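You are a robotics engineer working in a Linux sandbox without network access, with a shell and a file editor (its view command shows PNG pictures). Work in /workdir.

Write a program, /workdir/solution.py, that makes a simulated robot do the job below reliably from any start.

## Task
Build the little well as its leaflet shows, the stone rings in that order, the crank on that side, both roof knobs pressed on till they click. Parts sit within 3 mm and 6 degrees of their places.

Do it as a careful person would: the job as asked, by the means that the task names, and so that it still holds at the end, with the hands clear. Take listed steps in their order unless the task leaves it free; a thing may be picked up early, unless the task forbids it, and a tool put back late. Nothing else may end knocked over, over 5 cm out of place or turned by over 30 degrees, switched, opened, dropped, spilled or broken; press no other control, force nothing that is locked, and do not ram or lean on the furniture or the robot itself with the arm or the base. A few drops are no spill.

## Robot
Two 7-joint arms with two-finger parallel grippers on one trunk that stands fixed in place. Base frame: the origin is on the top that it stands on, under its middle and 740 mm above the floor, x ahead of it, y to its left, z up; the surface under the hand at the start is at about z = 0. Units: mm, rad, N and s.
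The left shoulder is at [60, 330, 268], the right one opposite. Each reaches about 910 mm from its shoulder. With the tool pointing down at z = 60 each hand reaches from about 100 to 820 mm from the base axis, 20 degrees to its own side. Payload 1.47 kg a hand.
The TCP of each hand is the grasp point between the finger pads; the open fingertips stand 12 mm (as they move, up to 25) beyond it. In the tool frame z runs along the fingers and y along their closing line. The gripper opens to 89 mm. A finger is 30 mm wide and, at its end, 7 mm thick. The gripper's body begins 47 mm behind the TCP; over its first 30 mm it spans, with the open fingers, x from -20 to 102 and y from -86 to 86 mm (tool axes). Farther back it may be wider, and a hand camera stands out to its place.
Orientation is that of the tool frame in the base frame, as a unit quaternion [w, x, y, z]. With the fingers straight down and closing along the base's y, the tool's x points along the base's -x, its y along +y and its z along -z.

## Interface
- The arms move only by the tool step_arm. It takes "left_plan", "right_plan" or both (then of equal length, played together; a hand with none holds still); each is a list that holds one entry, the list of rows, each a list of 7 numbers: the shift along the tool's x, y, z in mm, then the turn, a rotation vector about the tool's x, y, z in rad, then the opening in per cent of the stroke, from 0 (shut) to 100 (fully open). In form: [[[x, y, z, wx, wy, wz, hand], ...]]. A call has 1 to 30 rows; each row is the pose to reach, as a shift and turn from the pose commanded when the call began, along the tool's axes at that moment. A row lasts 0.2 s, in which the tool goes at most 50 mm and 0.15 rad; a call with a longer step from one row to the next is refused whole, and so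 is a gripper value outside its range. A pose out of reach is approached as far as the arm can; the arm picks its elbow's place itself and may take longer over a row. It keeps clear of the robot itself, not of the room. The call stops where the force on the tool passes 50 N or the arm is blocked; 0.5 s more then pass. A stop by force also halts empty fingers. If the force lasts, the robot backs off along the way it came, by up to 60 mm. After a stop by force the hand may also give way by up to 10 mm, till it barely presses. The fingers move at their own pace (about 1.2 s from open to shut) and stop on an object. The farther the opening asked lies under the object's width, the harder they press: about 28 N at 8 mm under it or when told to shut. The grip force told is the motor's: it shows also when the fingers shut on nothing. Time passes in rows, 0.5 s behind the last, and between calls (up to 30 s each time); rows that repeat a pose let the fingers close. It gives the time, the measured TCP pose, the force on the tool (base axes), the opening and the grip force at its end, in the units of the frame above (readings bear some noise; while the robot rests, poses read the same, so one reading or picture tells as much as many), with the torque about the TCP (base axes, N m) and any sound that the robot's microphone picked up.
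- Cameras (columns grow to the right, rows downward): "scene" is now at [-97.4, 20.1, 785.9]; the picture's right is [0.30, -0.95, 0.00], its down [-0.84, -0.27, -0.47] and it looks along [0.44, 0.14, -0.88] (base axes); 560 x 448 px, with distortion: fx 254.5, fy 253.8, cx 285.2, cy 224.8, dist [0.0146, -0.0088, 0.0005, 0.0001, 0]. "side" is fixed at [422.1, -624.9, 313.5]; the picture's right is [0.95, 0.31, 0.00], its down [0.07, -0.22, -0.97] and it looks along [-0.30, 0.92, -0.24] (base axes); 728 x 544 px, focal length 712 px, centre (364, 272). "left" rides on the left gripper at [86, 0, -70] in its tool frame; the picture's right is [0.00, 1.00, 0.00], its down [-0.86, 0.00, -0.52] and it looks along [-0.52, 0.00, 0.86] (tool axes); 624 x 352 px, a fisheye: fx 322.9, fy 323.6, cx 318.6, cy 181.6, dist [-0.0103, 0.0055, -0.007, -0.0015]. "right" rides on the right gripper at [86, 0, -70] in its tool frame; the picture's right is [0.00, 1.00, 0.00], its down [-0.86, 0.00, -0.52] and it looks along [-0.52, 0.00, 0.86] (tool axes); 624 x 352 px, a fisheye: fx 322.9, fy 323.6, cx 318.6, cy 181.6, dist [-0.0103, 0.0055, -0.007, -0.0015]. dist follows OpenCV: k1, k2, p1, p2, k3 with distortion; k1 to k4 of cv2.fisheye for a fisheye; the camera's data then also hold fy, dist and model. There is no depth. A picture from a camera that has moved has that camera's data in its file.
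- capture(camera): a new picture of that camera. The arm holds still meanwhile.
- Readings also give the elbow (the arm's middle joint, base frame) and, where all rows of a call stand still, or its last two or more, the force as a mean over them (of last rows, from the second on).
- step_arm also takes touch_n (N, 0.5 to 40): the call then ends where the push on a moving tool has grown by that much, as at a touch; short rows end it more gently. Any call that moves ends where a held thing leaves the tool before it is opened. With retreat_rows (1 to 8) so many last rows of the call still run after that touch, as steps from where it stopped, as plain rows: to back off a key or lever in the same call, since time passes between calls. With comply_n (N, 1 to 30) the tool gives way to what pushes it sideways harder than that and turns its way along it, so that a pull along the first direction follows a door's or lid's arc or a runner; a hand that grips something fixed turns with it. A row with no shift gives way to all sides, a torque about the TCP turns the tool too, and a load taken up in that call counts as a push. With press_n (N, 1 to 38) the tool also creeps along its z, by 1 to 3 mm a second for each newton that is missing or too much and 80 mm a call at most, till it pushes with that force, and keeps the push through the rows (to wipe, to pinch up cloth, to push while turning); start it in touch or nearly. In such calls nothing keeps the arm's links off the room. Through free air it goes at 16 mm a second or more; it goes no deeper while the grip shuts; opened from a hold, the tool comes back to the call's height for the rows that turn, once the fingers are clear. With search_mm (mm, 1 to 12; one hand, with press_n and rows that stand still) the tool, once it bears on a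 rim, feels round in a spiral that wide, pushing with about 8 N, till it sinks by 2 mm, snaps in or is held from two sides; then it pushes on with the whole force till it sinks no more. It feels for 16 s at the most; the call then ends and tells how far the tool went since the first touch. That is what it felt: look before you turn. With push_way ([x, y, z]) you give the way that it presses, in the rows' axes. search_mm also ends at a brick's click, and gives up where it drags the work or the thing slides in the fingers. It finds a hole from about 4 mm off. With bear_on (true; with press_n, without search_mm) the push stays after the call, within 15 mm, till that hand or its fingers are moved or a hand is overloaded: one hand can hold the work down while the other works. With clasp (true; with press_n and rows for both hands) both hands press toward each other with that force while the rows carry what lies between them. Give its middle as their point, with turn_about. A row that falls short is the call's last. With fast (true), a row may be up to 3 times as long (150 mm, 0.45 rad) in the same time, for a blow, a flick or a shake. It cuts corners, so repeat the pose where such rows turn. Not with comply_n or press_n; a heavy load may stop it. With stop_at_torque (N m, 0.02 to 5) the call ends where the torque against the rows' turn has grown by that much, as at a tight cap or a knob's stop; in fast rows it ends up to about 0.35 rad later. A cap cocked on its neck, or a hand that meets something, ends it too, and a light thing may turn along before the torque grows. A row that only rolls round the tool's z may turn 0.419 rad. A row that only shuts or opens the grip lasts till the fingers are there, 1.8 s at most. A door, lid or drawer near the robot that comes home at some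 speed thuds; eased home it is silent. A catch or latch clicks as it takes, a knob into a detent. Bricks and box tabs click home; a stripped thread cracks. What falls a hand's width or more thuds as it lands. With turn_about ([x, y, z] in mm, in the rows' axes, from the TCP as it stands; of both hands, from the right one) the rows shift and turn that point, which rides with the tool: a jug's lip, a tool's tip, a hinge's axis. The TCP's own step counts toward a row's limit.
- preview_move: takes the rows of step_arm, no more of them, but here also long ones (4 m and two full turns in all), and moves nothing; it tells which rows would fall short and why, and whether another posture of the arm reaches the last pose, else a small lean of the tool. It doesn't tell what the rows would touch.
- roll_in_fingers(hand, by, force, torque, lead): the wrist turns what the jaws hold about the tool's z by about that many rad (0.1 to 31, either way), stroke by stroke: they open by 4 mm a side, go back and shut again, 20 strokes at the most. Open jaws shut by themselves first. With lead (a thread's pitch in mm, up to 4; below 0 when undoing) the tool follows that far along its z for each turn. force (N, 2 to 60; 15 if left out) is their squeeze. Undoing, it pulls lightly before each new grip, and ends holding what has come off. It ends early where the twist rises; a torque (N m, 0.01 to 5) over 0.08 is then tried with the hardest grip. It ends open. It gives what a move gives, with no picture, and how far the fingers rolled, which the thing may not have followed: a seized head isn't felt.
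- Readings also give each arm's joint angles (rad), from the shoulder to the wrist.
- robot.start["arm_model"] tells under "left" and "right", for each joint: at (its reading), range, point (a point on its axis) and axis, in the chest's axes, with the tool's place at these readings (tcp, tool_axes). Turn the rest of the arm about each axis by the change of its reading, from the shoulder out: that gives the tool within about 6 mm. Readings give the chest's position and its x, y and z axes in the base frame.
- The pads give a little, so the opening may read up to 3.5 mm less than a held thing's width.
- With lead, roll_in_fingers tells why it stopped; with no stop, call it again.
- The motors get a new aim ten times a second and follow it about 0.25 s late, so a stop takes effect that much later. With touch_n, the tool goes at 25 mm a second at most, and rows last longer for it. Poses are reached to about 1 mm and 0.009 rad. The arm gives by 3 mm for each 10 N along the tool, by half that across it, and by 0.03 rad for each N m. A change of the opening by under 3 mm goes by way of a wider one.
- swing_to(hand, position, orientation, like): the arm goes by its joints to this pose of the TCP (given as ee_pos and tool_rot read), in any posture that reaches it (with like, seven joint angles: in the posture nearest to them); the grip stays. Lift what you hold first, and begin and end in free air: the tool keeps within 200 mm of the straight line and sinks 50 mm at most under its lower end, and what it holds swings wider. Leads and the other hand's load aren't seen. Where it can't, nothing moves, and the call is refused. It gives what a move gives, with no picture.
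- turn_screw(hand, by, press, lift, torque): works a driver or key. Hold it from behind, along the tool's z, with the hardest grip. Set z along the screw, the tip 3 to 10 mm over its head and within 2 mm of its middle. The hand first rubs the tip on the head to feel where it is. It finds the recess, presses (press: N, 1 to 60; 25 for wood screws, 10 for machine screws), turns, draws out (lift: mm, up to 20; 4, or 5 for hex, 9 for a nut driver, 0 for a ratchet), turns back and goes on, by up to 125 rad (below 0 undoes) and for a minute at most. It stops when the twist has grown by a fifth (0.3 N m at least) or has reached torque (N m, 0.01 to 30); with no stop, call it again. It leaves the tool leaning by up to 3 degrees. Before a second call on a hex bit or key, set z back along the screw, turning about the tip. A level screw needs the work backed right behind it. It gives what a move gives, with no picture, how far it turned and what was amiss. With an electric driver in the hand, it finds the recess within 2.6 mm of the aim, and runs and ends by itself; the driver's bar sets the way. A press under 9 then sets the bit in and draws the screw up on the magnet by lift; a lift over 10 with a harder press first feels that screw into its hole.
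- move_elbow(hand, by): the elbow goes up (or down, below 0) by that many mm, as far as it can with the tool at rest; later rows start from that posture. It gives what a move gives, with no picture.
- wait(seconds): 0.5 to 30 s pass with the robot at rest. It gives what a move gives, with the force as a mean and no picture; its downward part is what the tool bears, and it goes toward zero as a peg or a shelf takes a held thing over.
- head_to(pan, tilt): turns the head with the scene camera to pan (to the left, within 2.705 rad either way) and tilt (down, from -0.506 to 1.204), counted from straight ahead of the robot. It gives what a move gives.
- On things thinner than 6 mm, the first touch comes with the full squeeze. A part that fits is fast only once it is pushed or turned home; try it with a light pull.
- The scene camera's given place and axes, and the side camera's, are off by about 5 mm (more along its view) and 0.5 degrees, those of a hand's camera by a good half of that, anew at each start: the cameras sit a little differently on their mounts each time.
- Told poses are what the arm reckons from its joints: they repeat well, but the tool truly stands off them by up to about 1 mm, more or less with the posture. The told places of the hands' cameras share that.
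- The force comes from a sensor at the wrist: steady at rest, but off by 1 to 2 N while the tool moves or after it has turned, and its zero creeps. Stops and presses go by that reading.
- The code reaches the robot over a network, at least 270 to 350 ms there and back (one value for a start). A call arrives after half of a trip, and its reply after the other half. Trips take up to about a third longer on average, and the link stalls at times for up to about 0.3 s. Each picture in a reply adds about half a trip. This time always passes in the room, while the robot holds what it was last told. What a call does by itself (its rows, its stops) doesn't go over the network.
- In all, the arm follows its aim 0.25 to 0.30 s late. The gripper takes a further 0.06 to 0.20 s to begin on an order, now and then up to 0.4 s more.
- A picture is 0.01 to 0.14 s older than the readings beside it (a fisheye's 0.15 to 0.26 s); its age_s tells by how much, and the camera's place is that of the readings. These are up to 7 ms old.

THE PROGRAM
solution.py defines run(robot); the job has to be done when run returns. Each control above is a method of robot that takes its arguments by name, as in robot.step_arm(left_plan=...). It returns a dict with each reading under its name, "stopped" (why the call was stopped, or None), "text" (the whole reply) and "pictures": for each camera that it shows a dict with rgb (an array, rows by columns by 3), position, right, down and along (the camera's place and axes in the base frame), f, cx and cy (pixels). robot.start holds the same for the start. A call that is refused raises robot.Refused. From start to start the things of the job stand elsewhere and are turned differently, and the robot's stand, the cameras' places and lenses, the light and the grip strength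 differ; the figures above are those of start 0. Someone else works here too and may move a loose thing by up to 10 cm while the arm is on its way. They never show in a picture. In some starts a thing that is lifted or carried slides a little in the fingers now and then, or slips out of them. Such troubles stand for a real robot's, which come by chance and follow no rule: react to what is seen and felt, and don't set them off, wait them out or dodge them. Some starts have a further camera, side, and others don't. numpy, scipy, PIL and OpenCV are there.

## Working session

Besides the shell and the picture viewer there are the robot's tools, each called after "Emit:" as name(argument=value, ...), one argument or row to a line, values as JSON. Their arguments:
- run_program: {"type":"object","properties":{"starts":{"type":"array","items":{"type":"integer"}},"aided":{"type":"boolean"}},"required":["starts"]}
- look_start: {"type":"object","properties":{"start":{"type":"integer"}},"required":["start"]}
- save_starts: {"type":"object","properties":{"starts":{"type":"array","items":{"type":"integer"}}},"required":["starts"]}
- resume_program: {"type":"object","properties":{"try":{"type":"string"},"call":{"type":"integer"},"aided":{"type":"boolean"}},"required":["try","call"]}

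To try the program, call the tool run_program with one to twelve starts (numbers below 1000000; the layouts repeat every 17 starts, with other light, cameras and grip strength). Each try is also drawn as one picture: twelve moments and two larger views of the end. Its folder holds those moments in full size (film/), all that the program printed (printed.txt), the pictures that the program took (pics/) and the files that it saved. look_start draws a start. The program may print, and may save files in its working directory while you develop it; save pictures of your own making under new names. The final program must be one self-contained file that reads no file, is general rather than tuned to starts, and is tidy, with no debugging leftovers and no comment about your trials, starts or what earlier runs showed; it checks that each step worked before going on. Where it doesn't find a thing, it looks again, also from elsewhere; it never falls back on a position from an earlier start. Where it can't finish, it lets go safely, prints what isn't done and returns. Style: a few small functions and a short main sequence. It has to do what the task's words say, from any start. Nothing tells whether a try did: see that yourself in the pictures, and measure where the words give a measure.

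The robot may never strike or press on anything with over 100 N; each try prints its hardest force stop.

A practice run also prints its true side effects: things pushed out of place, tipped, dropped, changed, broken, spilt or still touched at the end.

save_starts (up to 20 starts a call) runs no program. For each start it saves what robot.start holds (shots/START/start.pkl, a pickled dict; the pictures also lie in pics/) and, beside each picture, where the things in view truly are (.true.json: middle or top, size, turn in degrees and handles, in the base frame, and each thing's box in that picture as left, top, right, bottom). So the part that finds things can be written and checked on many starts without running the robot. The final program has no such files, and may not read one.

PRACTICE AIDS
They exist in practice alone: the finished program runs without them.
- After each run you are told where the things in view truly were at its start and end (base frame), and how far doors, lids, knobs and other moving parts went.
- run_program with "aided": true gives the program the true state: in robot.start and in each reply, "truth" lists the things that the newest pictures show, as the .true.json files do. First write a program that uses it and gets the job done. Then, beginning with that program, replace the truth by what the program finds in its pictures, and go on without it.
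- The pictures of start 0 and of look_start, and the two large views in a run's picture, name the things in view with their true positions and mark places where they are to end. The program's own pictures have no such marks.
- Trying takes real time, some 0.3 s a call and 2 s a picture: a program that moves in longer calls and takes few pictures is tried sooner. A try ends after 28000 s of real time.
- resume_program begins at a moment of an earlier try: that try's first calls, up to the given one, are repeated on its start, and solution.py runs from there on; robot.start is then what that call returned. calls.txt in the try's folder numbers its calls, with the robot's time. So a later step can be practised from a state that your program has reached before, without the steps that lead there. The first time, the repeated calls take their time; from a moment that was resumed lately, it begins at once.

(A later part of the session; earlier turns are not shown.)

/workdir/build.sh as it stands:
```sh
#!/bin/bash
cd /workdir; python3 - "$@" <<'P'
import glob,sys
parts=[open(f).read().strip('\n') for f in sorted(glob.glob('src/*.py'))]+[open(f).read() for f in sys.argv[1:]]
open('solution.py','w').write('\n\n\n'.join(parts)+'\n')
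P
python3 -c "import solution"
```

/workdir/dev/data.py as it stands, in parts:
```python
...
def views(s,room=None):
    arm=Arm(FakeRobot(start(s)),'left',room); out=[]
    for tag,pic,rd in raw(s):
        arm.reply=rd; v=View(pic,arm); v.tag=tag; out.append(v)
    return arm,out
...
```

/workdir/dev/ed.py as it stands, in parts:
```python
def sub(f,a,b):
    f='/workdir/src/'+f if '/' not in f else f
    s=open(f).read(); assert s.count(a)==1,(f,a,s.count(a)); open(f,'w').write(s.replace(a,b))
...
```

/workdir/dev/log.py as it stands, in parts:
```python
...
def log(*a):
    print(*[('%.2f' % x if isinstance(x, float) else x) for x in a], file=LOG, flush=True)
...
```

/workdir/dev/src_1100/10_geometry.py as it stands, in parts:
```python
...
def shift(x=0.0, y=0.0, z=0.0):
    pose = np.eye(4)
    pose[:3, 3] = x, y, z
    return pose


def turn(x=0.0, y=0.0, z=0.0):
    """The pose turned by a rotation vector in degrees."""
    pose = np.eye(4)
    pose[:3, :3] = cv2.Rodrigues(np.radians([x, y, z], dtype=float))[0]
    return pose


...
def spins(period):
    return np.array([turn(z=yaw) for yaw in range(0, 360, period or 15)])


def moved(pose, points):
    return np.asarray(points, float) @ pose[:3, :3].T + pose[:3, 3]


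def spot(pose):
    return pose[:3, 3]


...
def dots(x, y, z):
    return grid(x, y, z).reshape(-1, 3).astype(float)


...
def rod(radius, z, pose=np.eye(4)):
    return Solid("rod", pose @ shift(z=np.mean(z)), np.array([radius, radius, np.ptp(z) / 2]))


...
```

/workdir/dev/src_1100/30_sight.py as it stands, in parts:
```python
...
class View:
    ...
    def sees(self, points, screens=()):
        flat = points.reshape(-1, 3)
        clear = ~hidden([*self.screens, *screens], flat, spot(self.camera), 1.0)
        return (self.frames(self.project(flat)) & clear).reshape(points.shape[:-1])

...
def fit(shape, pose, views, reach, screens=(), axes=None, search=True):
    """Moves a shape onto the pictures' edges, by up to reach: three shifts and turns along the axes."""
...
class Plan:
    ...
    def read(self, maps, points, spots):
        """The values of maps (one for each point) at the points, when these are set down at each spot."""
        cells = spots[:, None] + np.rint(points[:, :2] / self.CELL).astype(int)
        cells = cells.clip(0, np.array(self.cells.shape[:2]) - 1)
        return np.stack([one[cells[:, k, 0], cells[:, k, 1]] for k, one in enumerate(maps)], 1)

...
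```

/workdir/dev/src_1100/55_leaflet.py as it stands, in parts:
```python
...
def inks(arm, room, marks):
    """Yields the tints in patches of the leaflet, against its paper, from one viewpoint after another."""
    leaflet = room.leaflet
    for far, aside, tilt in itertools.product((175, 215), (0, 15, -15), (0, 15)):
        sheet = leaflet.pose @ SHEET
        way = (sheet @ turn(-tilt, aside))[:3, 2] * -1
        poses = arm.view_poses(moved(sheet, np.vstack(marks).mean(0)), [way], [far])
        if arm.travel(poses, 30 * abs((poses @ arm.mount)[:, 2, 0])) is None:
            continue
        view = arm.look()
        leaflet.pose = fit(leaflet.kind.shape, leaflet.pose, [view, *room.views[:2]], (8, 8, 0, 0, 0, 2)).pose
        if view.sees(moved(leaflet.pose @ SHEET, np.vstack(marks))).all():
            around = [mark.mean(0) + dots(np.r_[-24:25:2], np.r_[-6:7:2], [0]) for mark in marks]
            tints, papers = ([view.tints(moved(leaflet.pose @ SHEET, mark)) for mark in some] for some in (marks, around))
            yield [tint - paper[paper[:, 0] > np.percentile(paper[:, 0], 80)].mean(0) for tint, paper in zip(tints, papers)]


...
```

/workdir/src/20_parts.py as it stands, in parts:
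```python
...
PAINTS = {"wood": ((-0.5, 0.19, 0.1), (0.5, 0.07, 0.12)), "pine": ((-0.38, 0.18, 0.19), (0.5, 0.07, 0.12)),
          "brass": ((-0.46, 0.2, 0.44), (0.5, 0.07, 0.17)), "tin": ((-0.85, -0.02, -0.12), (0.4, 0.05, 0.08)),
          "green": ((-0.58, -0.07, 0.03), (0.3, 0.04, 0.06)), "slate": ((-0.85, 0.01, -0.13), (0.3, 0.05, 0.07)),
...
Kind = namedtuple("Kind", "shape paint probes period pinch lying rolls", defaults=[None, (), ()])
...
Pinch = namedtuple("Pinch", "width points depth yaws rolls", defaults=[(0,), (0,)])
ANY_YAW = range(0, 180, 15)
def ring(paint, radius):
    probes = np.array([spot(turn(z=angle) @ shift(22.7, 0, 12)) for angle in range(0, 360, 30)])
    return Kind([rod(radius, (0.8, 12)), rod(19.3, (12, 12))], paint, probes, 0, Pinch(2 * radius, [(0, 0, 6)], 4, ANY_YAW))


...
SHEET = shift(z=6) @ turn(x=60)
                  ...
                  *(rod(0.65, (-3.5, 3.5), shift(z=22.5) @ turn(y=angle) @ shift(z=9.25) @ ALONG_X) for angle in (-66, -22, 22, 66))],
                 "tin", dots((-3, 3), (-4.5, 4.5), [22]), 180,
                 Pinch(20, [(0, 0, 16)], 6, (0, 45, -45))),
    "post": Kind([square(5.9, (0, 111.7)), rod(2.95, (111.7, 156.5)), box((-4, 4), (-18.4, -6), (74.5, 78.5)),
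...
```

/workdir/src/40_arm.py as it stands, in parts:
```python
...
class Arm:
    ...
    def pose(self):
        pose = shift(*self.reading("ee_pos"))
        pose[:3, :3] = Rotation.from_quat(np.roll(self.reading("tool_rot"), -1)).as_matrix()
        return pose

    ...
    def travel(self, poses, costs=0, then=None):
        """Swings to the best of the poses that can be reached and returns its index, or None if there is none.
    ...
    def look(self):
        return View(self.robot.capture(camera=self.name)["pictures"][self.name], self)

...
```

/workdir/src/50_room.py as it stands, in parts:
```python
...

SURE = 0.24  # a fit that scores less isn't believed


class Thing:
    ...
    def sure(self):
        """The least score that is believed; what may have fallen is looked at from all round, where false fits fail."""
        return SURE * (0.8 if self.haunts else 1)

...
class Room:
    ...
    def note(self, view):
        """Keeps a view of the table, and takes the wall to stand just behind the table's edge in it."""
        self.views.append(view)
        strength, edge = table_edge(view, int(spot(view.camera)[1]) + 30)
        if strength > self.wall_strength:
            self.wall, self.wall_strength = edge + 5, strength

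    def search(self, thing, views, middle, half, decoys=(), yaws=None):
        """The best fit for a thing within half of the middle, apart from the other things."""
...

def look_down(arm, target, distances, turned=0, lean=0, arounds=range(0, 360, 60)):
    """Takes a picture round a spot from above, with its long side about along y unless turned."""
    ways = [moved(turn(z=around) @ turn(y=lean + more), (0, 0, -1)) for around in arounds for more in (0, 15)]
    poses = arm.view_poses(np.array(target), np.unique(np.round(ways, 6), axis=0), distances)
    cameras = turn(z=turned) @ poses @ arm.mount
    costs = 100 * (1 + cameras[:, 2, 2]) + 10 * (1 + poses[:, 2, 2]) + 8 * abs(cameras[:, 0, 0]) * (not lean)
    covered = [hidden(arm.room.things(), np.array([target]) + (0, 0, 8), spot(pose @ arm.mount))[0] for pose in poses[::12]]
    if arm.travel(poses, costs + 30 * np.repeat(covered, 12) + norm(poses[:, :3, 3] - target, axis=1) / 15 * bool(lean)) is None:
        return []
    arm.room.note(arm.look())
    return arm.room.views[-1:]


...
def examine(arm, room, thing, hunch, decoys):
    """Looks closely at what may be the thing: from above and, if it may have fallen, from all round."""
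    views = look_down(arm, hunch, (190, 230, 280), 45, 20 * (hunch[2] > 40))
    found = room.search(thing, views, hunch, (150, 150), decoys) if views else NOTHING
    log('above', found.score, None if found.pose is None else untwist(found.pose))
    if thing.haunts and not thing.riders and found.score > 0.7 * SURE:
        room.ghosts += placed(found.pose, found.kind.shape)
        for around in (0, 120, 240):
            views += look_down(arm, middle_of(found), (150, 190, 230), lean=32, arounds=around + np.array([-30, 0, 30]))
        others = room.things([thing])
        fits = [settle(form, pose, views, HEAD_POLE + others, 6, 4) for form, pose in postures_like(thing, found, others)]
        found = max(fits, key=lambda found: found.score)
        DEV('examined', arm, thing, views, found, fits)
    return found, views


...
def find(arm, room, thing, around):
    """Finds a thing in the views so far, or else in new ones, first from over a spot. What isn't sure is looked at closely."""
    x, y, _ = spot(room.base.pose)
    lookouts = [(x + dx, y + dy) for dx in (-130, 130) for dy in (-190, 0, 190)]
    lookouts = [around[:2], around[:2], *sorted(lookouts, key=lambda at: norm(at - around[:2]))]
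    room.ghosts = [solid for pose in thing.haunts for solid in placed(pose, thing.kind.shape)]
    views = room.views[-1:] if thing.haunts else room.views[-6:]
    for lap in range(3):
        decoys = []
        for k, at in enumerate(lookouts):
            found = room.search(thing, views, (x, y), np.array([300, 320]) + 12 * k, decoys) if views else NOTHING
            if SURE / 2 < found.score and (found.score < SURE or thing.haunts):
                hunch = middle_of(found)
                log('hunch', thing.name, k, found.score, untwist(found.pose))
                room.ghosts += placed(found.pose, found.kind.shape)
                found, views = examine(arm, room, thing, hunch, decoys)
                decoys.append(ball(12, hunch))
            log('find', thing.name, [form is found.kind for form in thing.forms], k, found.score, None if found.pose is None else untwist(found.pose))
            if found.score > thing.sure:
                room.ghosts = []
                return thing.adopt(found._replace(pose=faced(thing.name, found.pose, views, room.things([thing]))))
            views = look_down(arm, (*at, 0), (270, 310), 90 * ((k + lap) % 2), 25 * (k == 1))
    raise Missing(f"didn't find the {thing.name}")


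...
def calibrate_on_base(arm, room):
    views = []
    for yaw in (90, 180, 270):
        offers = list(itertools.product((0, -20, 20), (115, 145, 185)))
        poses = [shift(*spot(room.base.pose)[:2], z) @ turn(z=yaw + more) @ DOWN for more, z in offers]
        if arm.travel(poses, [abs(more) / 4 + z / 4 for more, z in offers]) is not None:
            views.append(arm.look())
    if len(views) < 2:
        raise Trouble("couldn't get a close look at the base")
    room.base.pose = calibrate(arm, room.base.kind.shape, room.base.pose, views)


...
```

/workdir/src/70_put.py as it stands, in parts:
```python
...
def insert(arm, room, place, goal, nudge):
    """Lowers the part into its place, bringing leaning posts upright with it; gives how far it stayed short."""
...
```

```bash
cd /workdir; python3 - <<'P'
import sys; sys.path.insert(0,'dev')
from ed import *
sub('src/20_parts.py','"tin": ((-0.85, -0.02, -0.12), (0.4, 0.05, 0.08))','"tin": ((-0.88, 0, -0.13), (0.45, 0.065, 0.085))')
sub('src/20_parts.py','''"tin", dots((-3, 3), (-4.5, 4.5), [22]), 180,
                 Pinch(20, [(0, 0, 16)], 6, (0, 45, -45))),''','''"tin", moved(turn(z=22), (spins(45) @ shift(4.5, 0, 22))[:, :3, 3]), 180, Pinch(20, [(0, 0, 16)], 6, (0, 45, -45))),''')
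sub('src/20_parts.py','''    probes = np.array([spot(turn(z=angle) @ shift(22.7, 0, 12)) for angle in range(0, 360, 30)])
    return Kind([rod(radius, (0.8, 12)), rod(19.3, (12, 12))], paint, probes, 0, Pinch(2 * radius, [(0, 0, 6)], 4, ANY_YAW))''','''    return Kind([rod(radius, (0.8, 12)), rod(19.3, (12, 12))], paint, spot(spins(30) @ shift(22.7, 0, 12)), 0,
                Pinch(2 * radius, [(0, 0, 6)], 4, ANY_YAW))''')
sub('src/20_parts.py','moved(turn(z=22), (spins(45) @ shift(4.5, 0, 22))[:, :3, 3])','spot(spins(45) @ shift(4.2, 1.7, 22))')
sub('src/10_geometry.py','''def spot(pose):
    return pose[:3, 3]''','''def spot(pose):
    return pose[..., :3, 3]''')
sub('src/50_room.py','''    if arm.travel(poses, costs + 30 * np.repeat(covered, 12) + norm(poses[:, :3, 3] - target, axis=1) / 15 * bool(lean)) is None:
        return []
    arm.room.note(arm.look())
    return arm.room.views[-1:]
''','''    views = look_from(arm, poses, costs + 30 * np.repeat(covered, 12) + norm(spot(poses) - target, axis=1) / 15 * bool(lean))
    for view in views:
        arm.room.note(view)
    return views
''')
sub('src/50_room.py','''def look_down(arm,''','''def look_from(arm, poses, costs):
    """The view from the best of the poses, in a list that is empty if the arm doesn't get there."""
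    try:
        return [] if arm.travel(poses, costs) is None else [arm.look()]
    except Trouble as trouble:
        print(f"Leaving out a look: {trouble}")
        return []


def look_down(arm,''')
sub('src/50_room.py','''    """Looks closely at what may be the thing: from above and, if it may have fallen, from all round."""''','''    """Looks closely at what may be the thing: from above and then from all round, where false fits fail."""''')
sub('src/50_room.py','''    if thing.haunts and not thing.riders and found.score > 0.7 * SURE:''','''    if thing is not room.block and found.score > 0.7 * SURE:''')
sub('src/50_room.py','''            if SURE / 2 < found.score and (found.score < SURE or thing.haunts):
''','''            plain = not thing.haunts and found.score > SURE * (1 if len(views) > 2 else 1.5)
            if not plain and found.score > SURE / 2:
''')
sub('src/50_room.py','''            if found.score > thing.sure:
                room.ghosts = []''','''            if found.score > LIKELY:
                room.ghosts = []''')
sub('src/50_room.py','''SURE = 0.24  # a fit that scores less isn't believed
''','''SURE, LIKELY = 0.24, 0.19  # the least scores of a fit that are believed: at first sight, and after a close look
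''')
sub('src/50_room.py','''        """The least score that is believed; what may have fallen is looked at from all round, where false fits fail."""
        return SURE * (0.8 if self.haunts else 1)''','''        return LIKELY if self.haunts else SURE''')
sub('src/50_room.py','''        if arm.travel(poses, [abs(more) / 4 + z / 4 for more, z in offers]) is not None:
            views.append(arm.look())
''','''        views += look_from(arm, poses, [abs(more) / 4 + z / 4 for more, z in offers])
''')
sub('src/55_leaflet.py','''        if arm.travel(poses, 30 * abs((poses @ arm.mount)[:, 2, 0])) is None:
            continue
        view = arm.look()
        leaflet.pose = fit(leaflet.kind.shape, leaflet.pose, [view, *room.views[:2]], (8, 8, 0, 0, 0, 2)).pose
        if view.sees(moved(leaflet.pose @ SHEET, np.vstack(marks))).all():
            around = [mark.mean(0) + dots(np.r_[-24:25:2], np.r_[-6:7:2], [0]) for mark in marks]
            tints, papers = ([view.tints(moved(leaflet.pose @ SHEET, mark)) for mark in some] for some in (marks, around))
            yield [tint - paper[paper[:, 0] > np.percentile(paper[:, 0], 80)].mean(0) for tint, paper in zip(tints, papers)]
''','''        for view in look_from(arm, poses, 30 * abs((poses @ arm.mount)[:, 2, 0])):
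            leaflet.pose = fit(leaflet.kind.shape, leaflet.pose, [view, *room.views[:2]], (8, 8, 0, 0, 0, 2)).pose
            if view.sees(moved(leaflet.pose @ SHEET, np.vstack(marks))).all():
                around = [mark.mean(0) + dots(np.r_[-24:25:2], np.r_[-6:7:2], [0]) for mark in marks]
                tints, papers = ([view.tints(moved(leaflet.pose @ SHEET, mark)) for mark in some] for some in (marks, around))
                yield [tint - paper[paper[:, 0] > np.percentile(paper[:, 0], 80)].mean(0) for tint, paper in zip(tints, papers)]
''')
P
grep -n ":3, 3\]" src/*.py | cut -c1-170; ./lg.sh 027_start148 170 | sed -n '/STEP 7/,/STEP 10/p' | grep -v "^offer"
```

```text
src/10_geometry.py:5:    pose[:3, 3] = x, y, z
src/10_geometry.py:21:    return np.r_[pose[:3, 3], Rotation.from_matrix(pose[:3, :3]).as_rotvec(degrees=True)]
src/10_geometry.py:29:    return np.asarray(points, float) @ pose[:3, :3].T + pose[:3, 3]
src/10_geometry.py:33:    return pose[..., :3, 3]
src/10_geometry.py:86:    return (points - solid.pose[:3, 3]) @ solid.pose[:3, :3]
src/40_arm.py:84:        outward, poses = (tools[..., :3, 3] - self.foot) * (1, 1, 0), np.array(tools)
src/40_arm.py:86:        poses[..., :3, 3] += rise * (slope * unit(outward) + (0, 0, 1))
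src/40_arm.py:99:        steps[..., :3, 3] = self.pivots - (steps[..., :3, :3] @ self.pivots[..., None])[..., 0]
src/40_arm.py:113:        pivots = (links[:, :7, :3, :3] @ self.pivots[..., None])[..., 0] + links[:, :7, :3, 3]
src/40_arm.py:114:        return tools, np.concatenate([np.cross(axes, tools[:, None, :3, 3] - pivots) / 300, axes], -1)
src/40_arm.py:126:            miss = np.concatenate([(poses - tools)[:, :3, 3] / 300, turns], -1)
src/40_arm.py:134:        return (links[..., :3, :3] @ self.spheres[:, 1:4, None])[..., 0] + links[..., :3, 3]
src/40_arm.py:153:        outer = np.concatenate([body[:, link > 4], hand[:, :3] @ tools[:, :3, :3].swapaxes(1, 2) + tools[:, None, :3, 3]], 1)
src/40_arm.py:161:        points = spheres[:, :3] @ tools[:, :3, :3].swapaxes(1, 2) + tools[:, None, :3, 3]
src/40_arm.py:170:        wrists = poses[:, :3, 3] - 200 * poses[:, :3, 2] - self.foot
src/40_arm.py:222:        places = self.tools(np.array(nodes))[:, :3, 3]
src/60_pick.py:192:    ways = (spins(15) @ shift(30))[:, :3, 3]
== STEP 7 windlass clock 733.00 cpu 169.02 call 364
hold windlass cost 2.26 ready True lean 0.00 [-0.    0.   26.99]
look windlass 0.40 [0.99 0.07 0.05] other 0.40 [465.35 125.17   0.    -0.    -0.   -90.28]
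between 0.42 of 0.44 0.99 [ 0.67 -0.3   0.06] hold [ 0.   -0.   90.28]
shut 15.60 spin -0.00
    truth-mine in tool [ 2.61 -0.41  0.67] yaw 0.32 tilt 74
    truth-mine in tool [ 2.25 -0.18 -0.72] yaw 0.32 tilt 74
hold firm 0.51 [0.04 0.26 0.11] slid 0.52 [-0.48  0.85 -0.28] 
hold firm 0.49 [-0.3   0.38 -0.28] slid 0.49 [-0.57  0.43 -0.52] 
base 0.40 1.01 [-1.01  0.22  0.14  0.07]
  post 0.47 1.76 [51.77 20.79]
  post 0.42 1.75 [-52.24  20.17]
insert [0. 0.] short 0.97 of 9 foot [ 0.01 -0.27]
base 0.37 0.90 [ 0.02 -0.59  0.03 -0.2 ]
  post 0.47 0.76 [50.54 14.02]
  post 0.47 1.48 [-51.98  15.28]
check 0.52 1.45 [ 0.09 -2.53  0.89  1.17 -0.47 -0.19]
== STEP 8 beam clock 785.70 cpu 175.15 call 395
hold beam cost 1.86 ready True lean 0.00 [ 0.   -0.   26.99]
look beam 0.56 [-0.2   0.49  0.06] other 0.56 [408.9  316.84   0.     0.     0.   133.99]
between 0.67 of 0.65 1.00 [-0.31  0.25  0.01] hold [-0.   -0.   46.01]
shut 16.00 spin 0.00
    truth-mine in tool [ 1.04 -0.13  0.12] yaw 0.08 tilt 1
    truth-mine in tool [1.57 0.05 0.41] yaw 0.49 tilt 0
hold firm 0.65 [-0.86  0.06  0.08] slid 0.71 [-1.25  1.36 -0.61] 
hold firm 0.54 [0.43 0.15 0.23] slid 0.55 [ 0.26  0.49 -0.03] 
base 0.45 0.95 [-0.15  0.42  0.07 -0.  ]
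  post 0.56 0.81 [53.59 12.2 ]
  post 0.45 1.60 [-51.54  14.26]
insert [0. 0.] short 0.28 of 45 foot [ 1.03 -0.11]
base 0.42 0.95 [0.14 0.1  0.2  0.06]
  post 0.63 0.37 [60.3  13.36]
  post 0.41 1.16 [-52.27  20.55]
check 0.56 1.77 [ 0.62 -1.3   0.18 -2.03  0.26 -0.38]
== STEP 9 roof clock 835.10 cpu 180.58 call 426
hold roof cost 4.73 ready True lean 0.00 [ 0.   -0.   53.47]
look roof 0.43 [ 0.29  0.49 -0.21] other 0.44 [423.93 455.39   0.     0.     0.   170.27]
between 0.41 of 0.58 0.84 [-0.62 -1.13  0.02] hold [-0.    0.    9.73]
shut 14.00 spin 0.00
    truth-mine in tool [ 2.3  -0.41  0.64] yaw -179.84 tilt 0
    truth-mine in tool [ 1.8  -0.41 -0.36] yaw -179.84 tilt 0
hold firm 0.53 [0.32 0.06 0.19] slid 0.55 [0.25 1.01 0.11] 
hold firm 0.58 [ 0.15  0.37 -0.12] slid 0.57 [ 0.18 -0.2  -0.11] 
base 0.36 0.48 [-0.6   0.78 -0.04  0.18]
  post 0.49 0.47 [57.99 14.26]
  post 0.48 0.63 [-51.92  19.27]
insert [0. 0.] short 35.05 of 35 foot [-2.58 -3.29]
    truth-mine in tool [ 1.52 -0.33  0.33] yaw -179.59 tilt 0
    truth-mine in tool [ 1.35 -0.88 -0.16] yaw -179.59 tilt 0
hold firm 0.60 [-0.37  0.02 -0.23] slid 0.60 [-0.36 -0.38 -0.21] 
insert [0. 0.] short 34.72 of 35 foot [-3.24 -3.46]
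    truth-mine in tool [ 1.89 -0.67  0.03] yaw -180.07 tilt 1
    truth-mine in tool [ 2.18 -0.78 -0.07] yaw -180.07 tilt 1
hold firm 0.61 [-0.23  0.32  0.17] slid 0.61 [-0.25  0.22  0.17] 
insert [0.9 0. ] short 34.55 of 35 foot [-3.47 -2.05]
    truth-mine in tool [ 1.59 -0.53 -0.14] yaw -179.36 tilt 1
    truth-mine in tool [ 2.11 -1.21 -0.65] yaw -179.36 tilt 1
hold firm 0.61 [ 0.16 -0.38  0.19] slid 0.61 [0.15 0.15 0.2 ] 
insert [-0.9  0. ] short 35.25 of 35 foot [-2.6  -3.43]
    truth-mine in tool [ 1.58 -0.28 -0.47] yaw -180.12 tilt 0
    truth-mine in tool [ 1.67 -0.38 -0.77] yaw -180.12 tilt 0
hold firm 0.60 [-0.13  0.27 -0.05] slid 0.60 [-0.14 -0.11 -0.05] 
insert [0.  0.9] short 34.13 of 35 foot [-3.97 -3.35]
    truth-mine in tool [ 2.71 -0.93 -0.58] yaw -179.52 tilt 1
    truth-mine in tool [ 2.03 -0.2   0.01] yaw -179.52 tilt 1
hold firm 0.61 [ 0.17 -0.11  0.57] slid 0.61 [ 0.19 -0.33  0.6 ] 
insert [ 0.  -0.9] short 34.77 of 35 foot [-2.84 -2.65]
    truth-mine in tool [ 2.06 -0.28  0.04] yaw -179.51 tilt 1
    truth-mine in tool [ 2.66 -0.4  -0.27] yaw -179.51 tilt 0
hold firm 0.60 [ 0.62 -0.3   0.04] slid 0.60 [ 0.63 -0.12  0.05] 
insert [1.8 0. ] short 35.04 of 35 foot [-3.03 -3.08]
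    truth-mine in tool [1.55 0.12 0.31] yaw -180.00 tilt 1
    truth-mine in tool [ 1.42 -0.27 -0.1 ] yaw -180.00 tilt 0
hold firm 0.59 [-0.34  0.33  0.43] slid 0.59 [-0.33 -0.18  0.44] 
insert [-1.8  0. ] short 35.68 of 35 foot [-2.81 -3.15]
    truth-mine in tool [ 2.18 -1.07 -0.09] yaw -179.54 tilt 0
    truth-mine in tool [ 1.18 -0.82 -0.37] yaw -179.54 tilt 0
hold firm 0.58 [-0.11 -0.05 -0.06] slid 0.58 [-0.12  0.08 -0.05] 
insert [0.9 0.9] short 34.72 of 35 foot [-3.98 -2.85]
    truth-mine in tool [ 1.3  -0.99 -0.01] yaw -180.05 tilt 1
    truth-mine in tool [ 1.62 -0.61 -0.12] yaw -180.05 tilt 1
hold firm 0.61 [ 0.35 -0.28  0.47] slid 0.61 [0.35 0.05 0.48] 
insert [-0.9 -0.9] short 35.48 of 35 foot [-2.81 -3.48]
    truth-mine in tool [ 1.6  -0.14 -0.28] yaw -179.53 tilt 0
    truth-mine in tool [ 1.27 -0.52 -0.68] yaw -179.53 tilt 0
hold firm 0.59 [-0.34  0.59 -0.02] slid 0.59 [-0.33 -0.32 -0.03] 
insert [ 0.9 -0.9] short 34.01 of 35 foot [-2.18 -2.5 ]
    truth-mine in tool [ 2.04 -0.89 -0.74] yaw -180.09 tilt 1
    truth-mine in tool [ 2.25 -0.8  -0.04] yaw -180.09 tilt 1
hold firm 0.60 [ 0.04 -0.36  0.48] slid 0.60 [0.03 0.31 0.47] 
insert [-0.9  0.9] short 35.48 of 35 foot [-2.53 -3.98]
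    truth-mine in tool [ 2.14 -0.14 -0.31] yaw -179.55 tilt 0
    truth-mine in tool [ 1.75 -0.88 -0.5 ] yaw -179.54 tilt 0
hold firm 0.57 [ 0.03 -0.11 -0.11] slid 0.57 [ 0.04 -0.13 -0.12] 
TROUBLE the roof didn't go in 955.10 [304.2 194.7 229.6]
    truth-mine in tool [ 1.75 -0.73 -0.41] yaw -179.58 tilt 0
hold firm 0.57 [-0.1   0.01 -0.01] slid 0.57 [-0.1  -0.01 -0.  ] 
set down roof [346.97 -40.73  -0.98] tilt 0.00 18.03
hold roof cost 0.65 ready True lean 0.00 [ 0.   -0.   53.47]
look roof 0.52 [-0.73 -0.71  0.1 ] other 0.47 [364.63 -11.51   0.     0.     0.    60.04]
between 0.53 of 0.57 0.84 [-0.22  0.15 -0.  ] hold [  0.   -0.  119.9]
shut 14.00 spin -0.00
    truth-mine in tool [ 0.94 -0.55 -0.87] yaw 180.00 tilt 0
    truth-mine in tool [ 1.64 -0.05 -0.97] yaw 179.92 tilt 0
hold firm 0.52 [ 2.7  -0.36  0.39] slid 0.56 [ 2.98 -0.69  0.14] 
hold firm 0.58 [ 0.3   0.47 -0.44] slid 0.58 [ 0.31 -0.17 -0.44] 
base 0.52 0.33 [ 1.09 -0.28  0.07  0.01]
  post 0.59 0.53 [51.86 14.89]
  post 0.46 0.43 [-52.17  16.3 ]
insert [0. 0.] short 0.14 of 35 foot [ 1.12 -0.44]
base 0.53 0.56 [-0.47 -0.72  0.02 -0.14]
  post 0.64 0.12 [52.17 20.56]
  post 0.29 0.07 [-50.34  21.79]
check 0.49 1.65 [ 0.23  1.5   0.87 -0.08 -0.02  0.18]
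== STEP 10 knob clock 1030.40 cpu 208.58 call 555
```

```bash
cd /workdir; git status >/dev/null 2>&1; ./build.sh dev/log.py; cd dev; cat > z10.py <<'P'
import glob,re,numpy as np
for d in sorted(glob.glob('../runs/02[4-7]_start*')):
    try: t=open(d+'/log.txt').read()
    except: continue
    s=''
    for k in (5,6,7,8,9,10,11):
        m=re.search(r'== STEP %d .*?(?=== STEP|\Z)'%k,t,re.S)
        if not m: continue
        b=m.group(0); n=len(re.findall(r'^insert',b,re.M)); pre=b.split('\ninsert')[0]
        ps=re.findall(r'^  post (\S+) (\S+) \[\s*(\S+)\s+(\S+)\s*\]',pre,re.M)[-2:]
        s+=' %d:%d'%(k,n)
        if k in (8,9) and len(ps)==2: s+='(gap %.1f dy %.0f %.0f seen %s %s)'%(abs(float(ps[0][2])-float(ps[1][2])),float(ps[0][3])-20,float(ps[1][3])-20,ps[0][1],ps[1][1])
    print(d[8:].replace('start',''),s)
P
python3 z10.py
```

```text
024_57  8:4(gap 105.1 dy -3 -6 seen 0.89 1.51) 9:1(gap 103.9 dy 0 0 seen 0.50 0.71) 10:1 11:1
025_68  5:1 6:2 7:0
025_69  5:2 6:1 7:1 8:1(gap 104.2 dy -4 -3 seen 1.34 1.59) 9:1(gap 104.0 dy -1 -1 seen 0.67 0.83) 10:1 11:0
025_70  5:2 6:0
025_71 
025_72  5:1 6:1 7:1 8:1(gap 103.9 dy -6 -4 seen 1.52 1.30) 9:1(gap 103.3 dy -5 -4 seen 0.47 0.69) 10:1 11:12
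025_73 
025_75 
025_76  5:1 6:3 7:1 8:1(gap 106.0 dy -1 -2 seen 1.54 1.32) 9:1(gap 104.0 dy -0 -1 seen 0.53 0.73) 10:1 11:84
025_77  5:3 6:1 7:1 8:1(gap 103.3 dy -1 -1 seen 1.31 1.59) 9:1(gap 103.0 dy -1 -0 seen 0.69 0.50) 10:12
025_78  5:1 6:6 7:1 8:1(gap 104.7 dy -2 -2 seen 1.54 1.31) 9:1(gap 104.3 dy -1 -1 seen 0.51 0.75) 10:22
025_80 
025_83  5:1 6:6 7:1 8:1(gap 103.6 dy -5 -3 seen 1.30 1.59) 9:1(gap 103.5 dy 0 -0 seen 0.60 0.55) 10:1
026_134  5:2 6:1 7:1 8:1(gap 103.8 dy -6 -6 seen 0.98 1.58) 9:0
026_85  5:1 6:0
026_86  5:5 6:0
026_87  5:13 6:2 7:1 8:1(gap 103.1 dy -3 -4 seen 1.55 1.31) 9:1(gap 103.7 dy 0 -1 seen 0.54 0.58) 10:1 11:1
026_89  5:2 6:11 7:1 8:1(gap 103.2 dy -5 -2 seen 1.55 1.28) 9:1(gap 103.7 dy -0 1 seen 0.48 0.79) 10:1 11:1
026_90  5:0
026_92  5:1 6:0
026_94  5:1 6:6 7:1 8:1(gap 104.0 dy -3 -6 seen 1.57 0.68) 9:1(gap 102.4 dy 1 2 seen 0.50 0.39) 10:1 11:1
026_96  5:1 6:2 7:1 8:1(gap 105.9 dy -1 -1 seen 1.57 0.92) 9:1(gap 105.2 dy -0 -1 seen 0.54 0.61) 10:0 11:1
026_97  5:1 6:18 7:1 8:1(gap 103.6 dy -1 -1 seen 1.54 1.29) 9:1(gap 103.8 dy -1 -0 seen 0.83 0.48) 10:1 11:1
026_98  5:2 6:4 7:1 8:1(gap 106.4 dy -4 -6 seen 1.34 1.62) 9:1(gap 104.9 dy 1 0 seen 0.77 0.52) 10:1 11:1
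026_99 
027_136  5:3 6:3 7:1 8:1(gap 105.9 dy -6 -6 seen 1.35 1.58) 9:1(gap 103.4 dy -8 -7 seen 0.70 0.89) 10:1 11:1
027_137  5:1 6:2 7:1 8:1(gap 104.1 dy -4 -3 seen 1.36 1.59) 9:1(gap 103.9 dy -4 -4 seen 0.80 0.94) 10:1 11:1
027_138  5:1 6:14 7:1 8:1(gap 104.0 dy -6 -4 seen 1.54 1.34) 9:1(gap 103.4 dy -1 -0 seen 0.57 0.49) 10:1 11:1
027_140  5:4 6:6 7:1 8:1(gap 104.9 dy -0 -1 seen 1.54 1.34) 9:1(gap 104.3 dy 0 0 seen 0.78 0.46) 10:1 11:2
027_141  5:1 6:1 7:1 8:1(gap 104.3 dy -6 -6 seen 1.33 1.59) 9:1(gap 103.6 dy 1 -1 seen 0.57 0.62) 10:1 11:1
027_143  5:1 6:1 7:1 8:1(gap 103.7 dy -7 -7 seen 1.30 1.58) 9:1(gap 103.6 dy 0 0 seen 1.01 0.46) 10:1 11:1
027_147 
027_148  5:14 6:3 7:1 8:1(gap 105.1 dy -8 -6 seen 0.81 1.60) 9:13(gap 109.9 dy -6 -1 seen 0.47 0.63) 10:1 11:1
027_149  5:1 6:2 7:1 8:1(gap 103.6 dy -4 -6 seen 1.33 1.59) 9:1(gap 103.8 dy -1 -0 seen 0.70 0.47) 10:1 11:1
027_150  5:3 6:2 7:1 8:1(gap 103.6 dy -1 -2 seen 1.57 1.36) 9:1(gap 103.4 dy -0 -0 seen 0.92 0.71) 10:1 11:1
027_151 
027_152  5:3 6:5 7:1 8:1(gap 106.7 dy -2 -1 seen 0.88 1.63) 9:1(gap 104.7 dy -1 1 seen 0.50 0.67) 10:1 11:1
```

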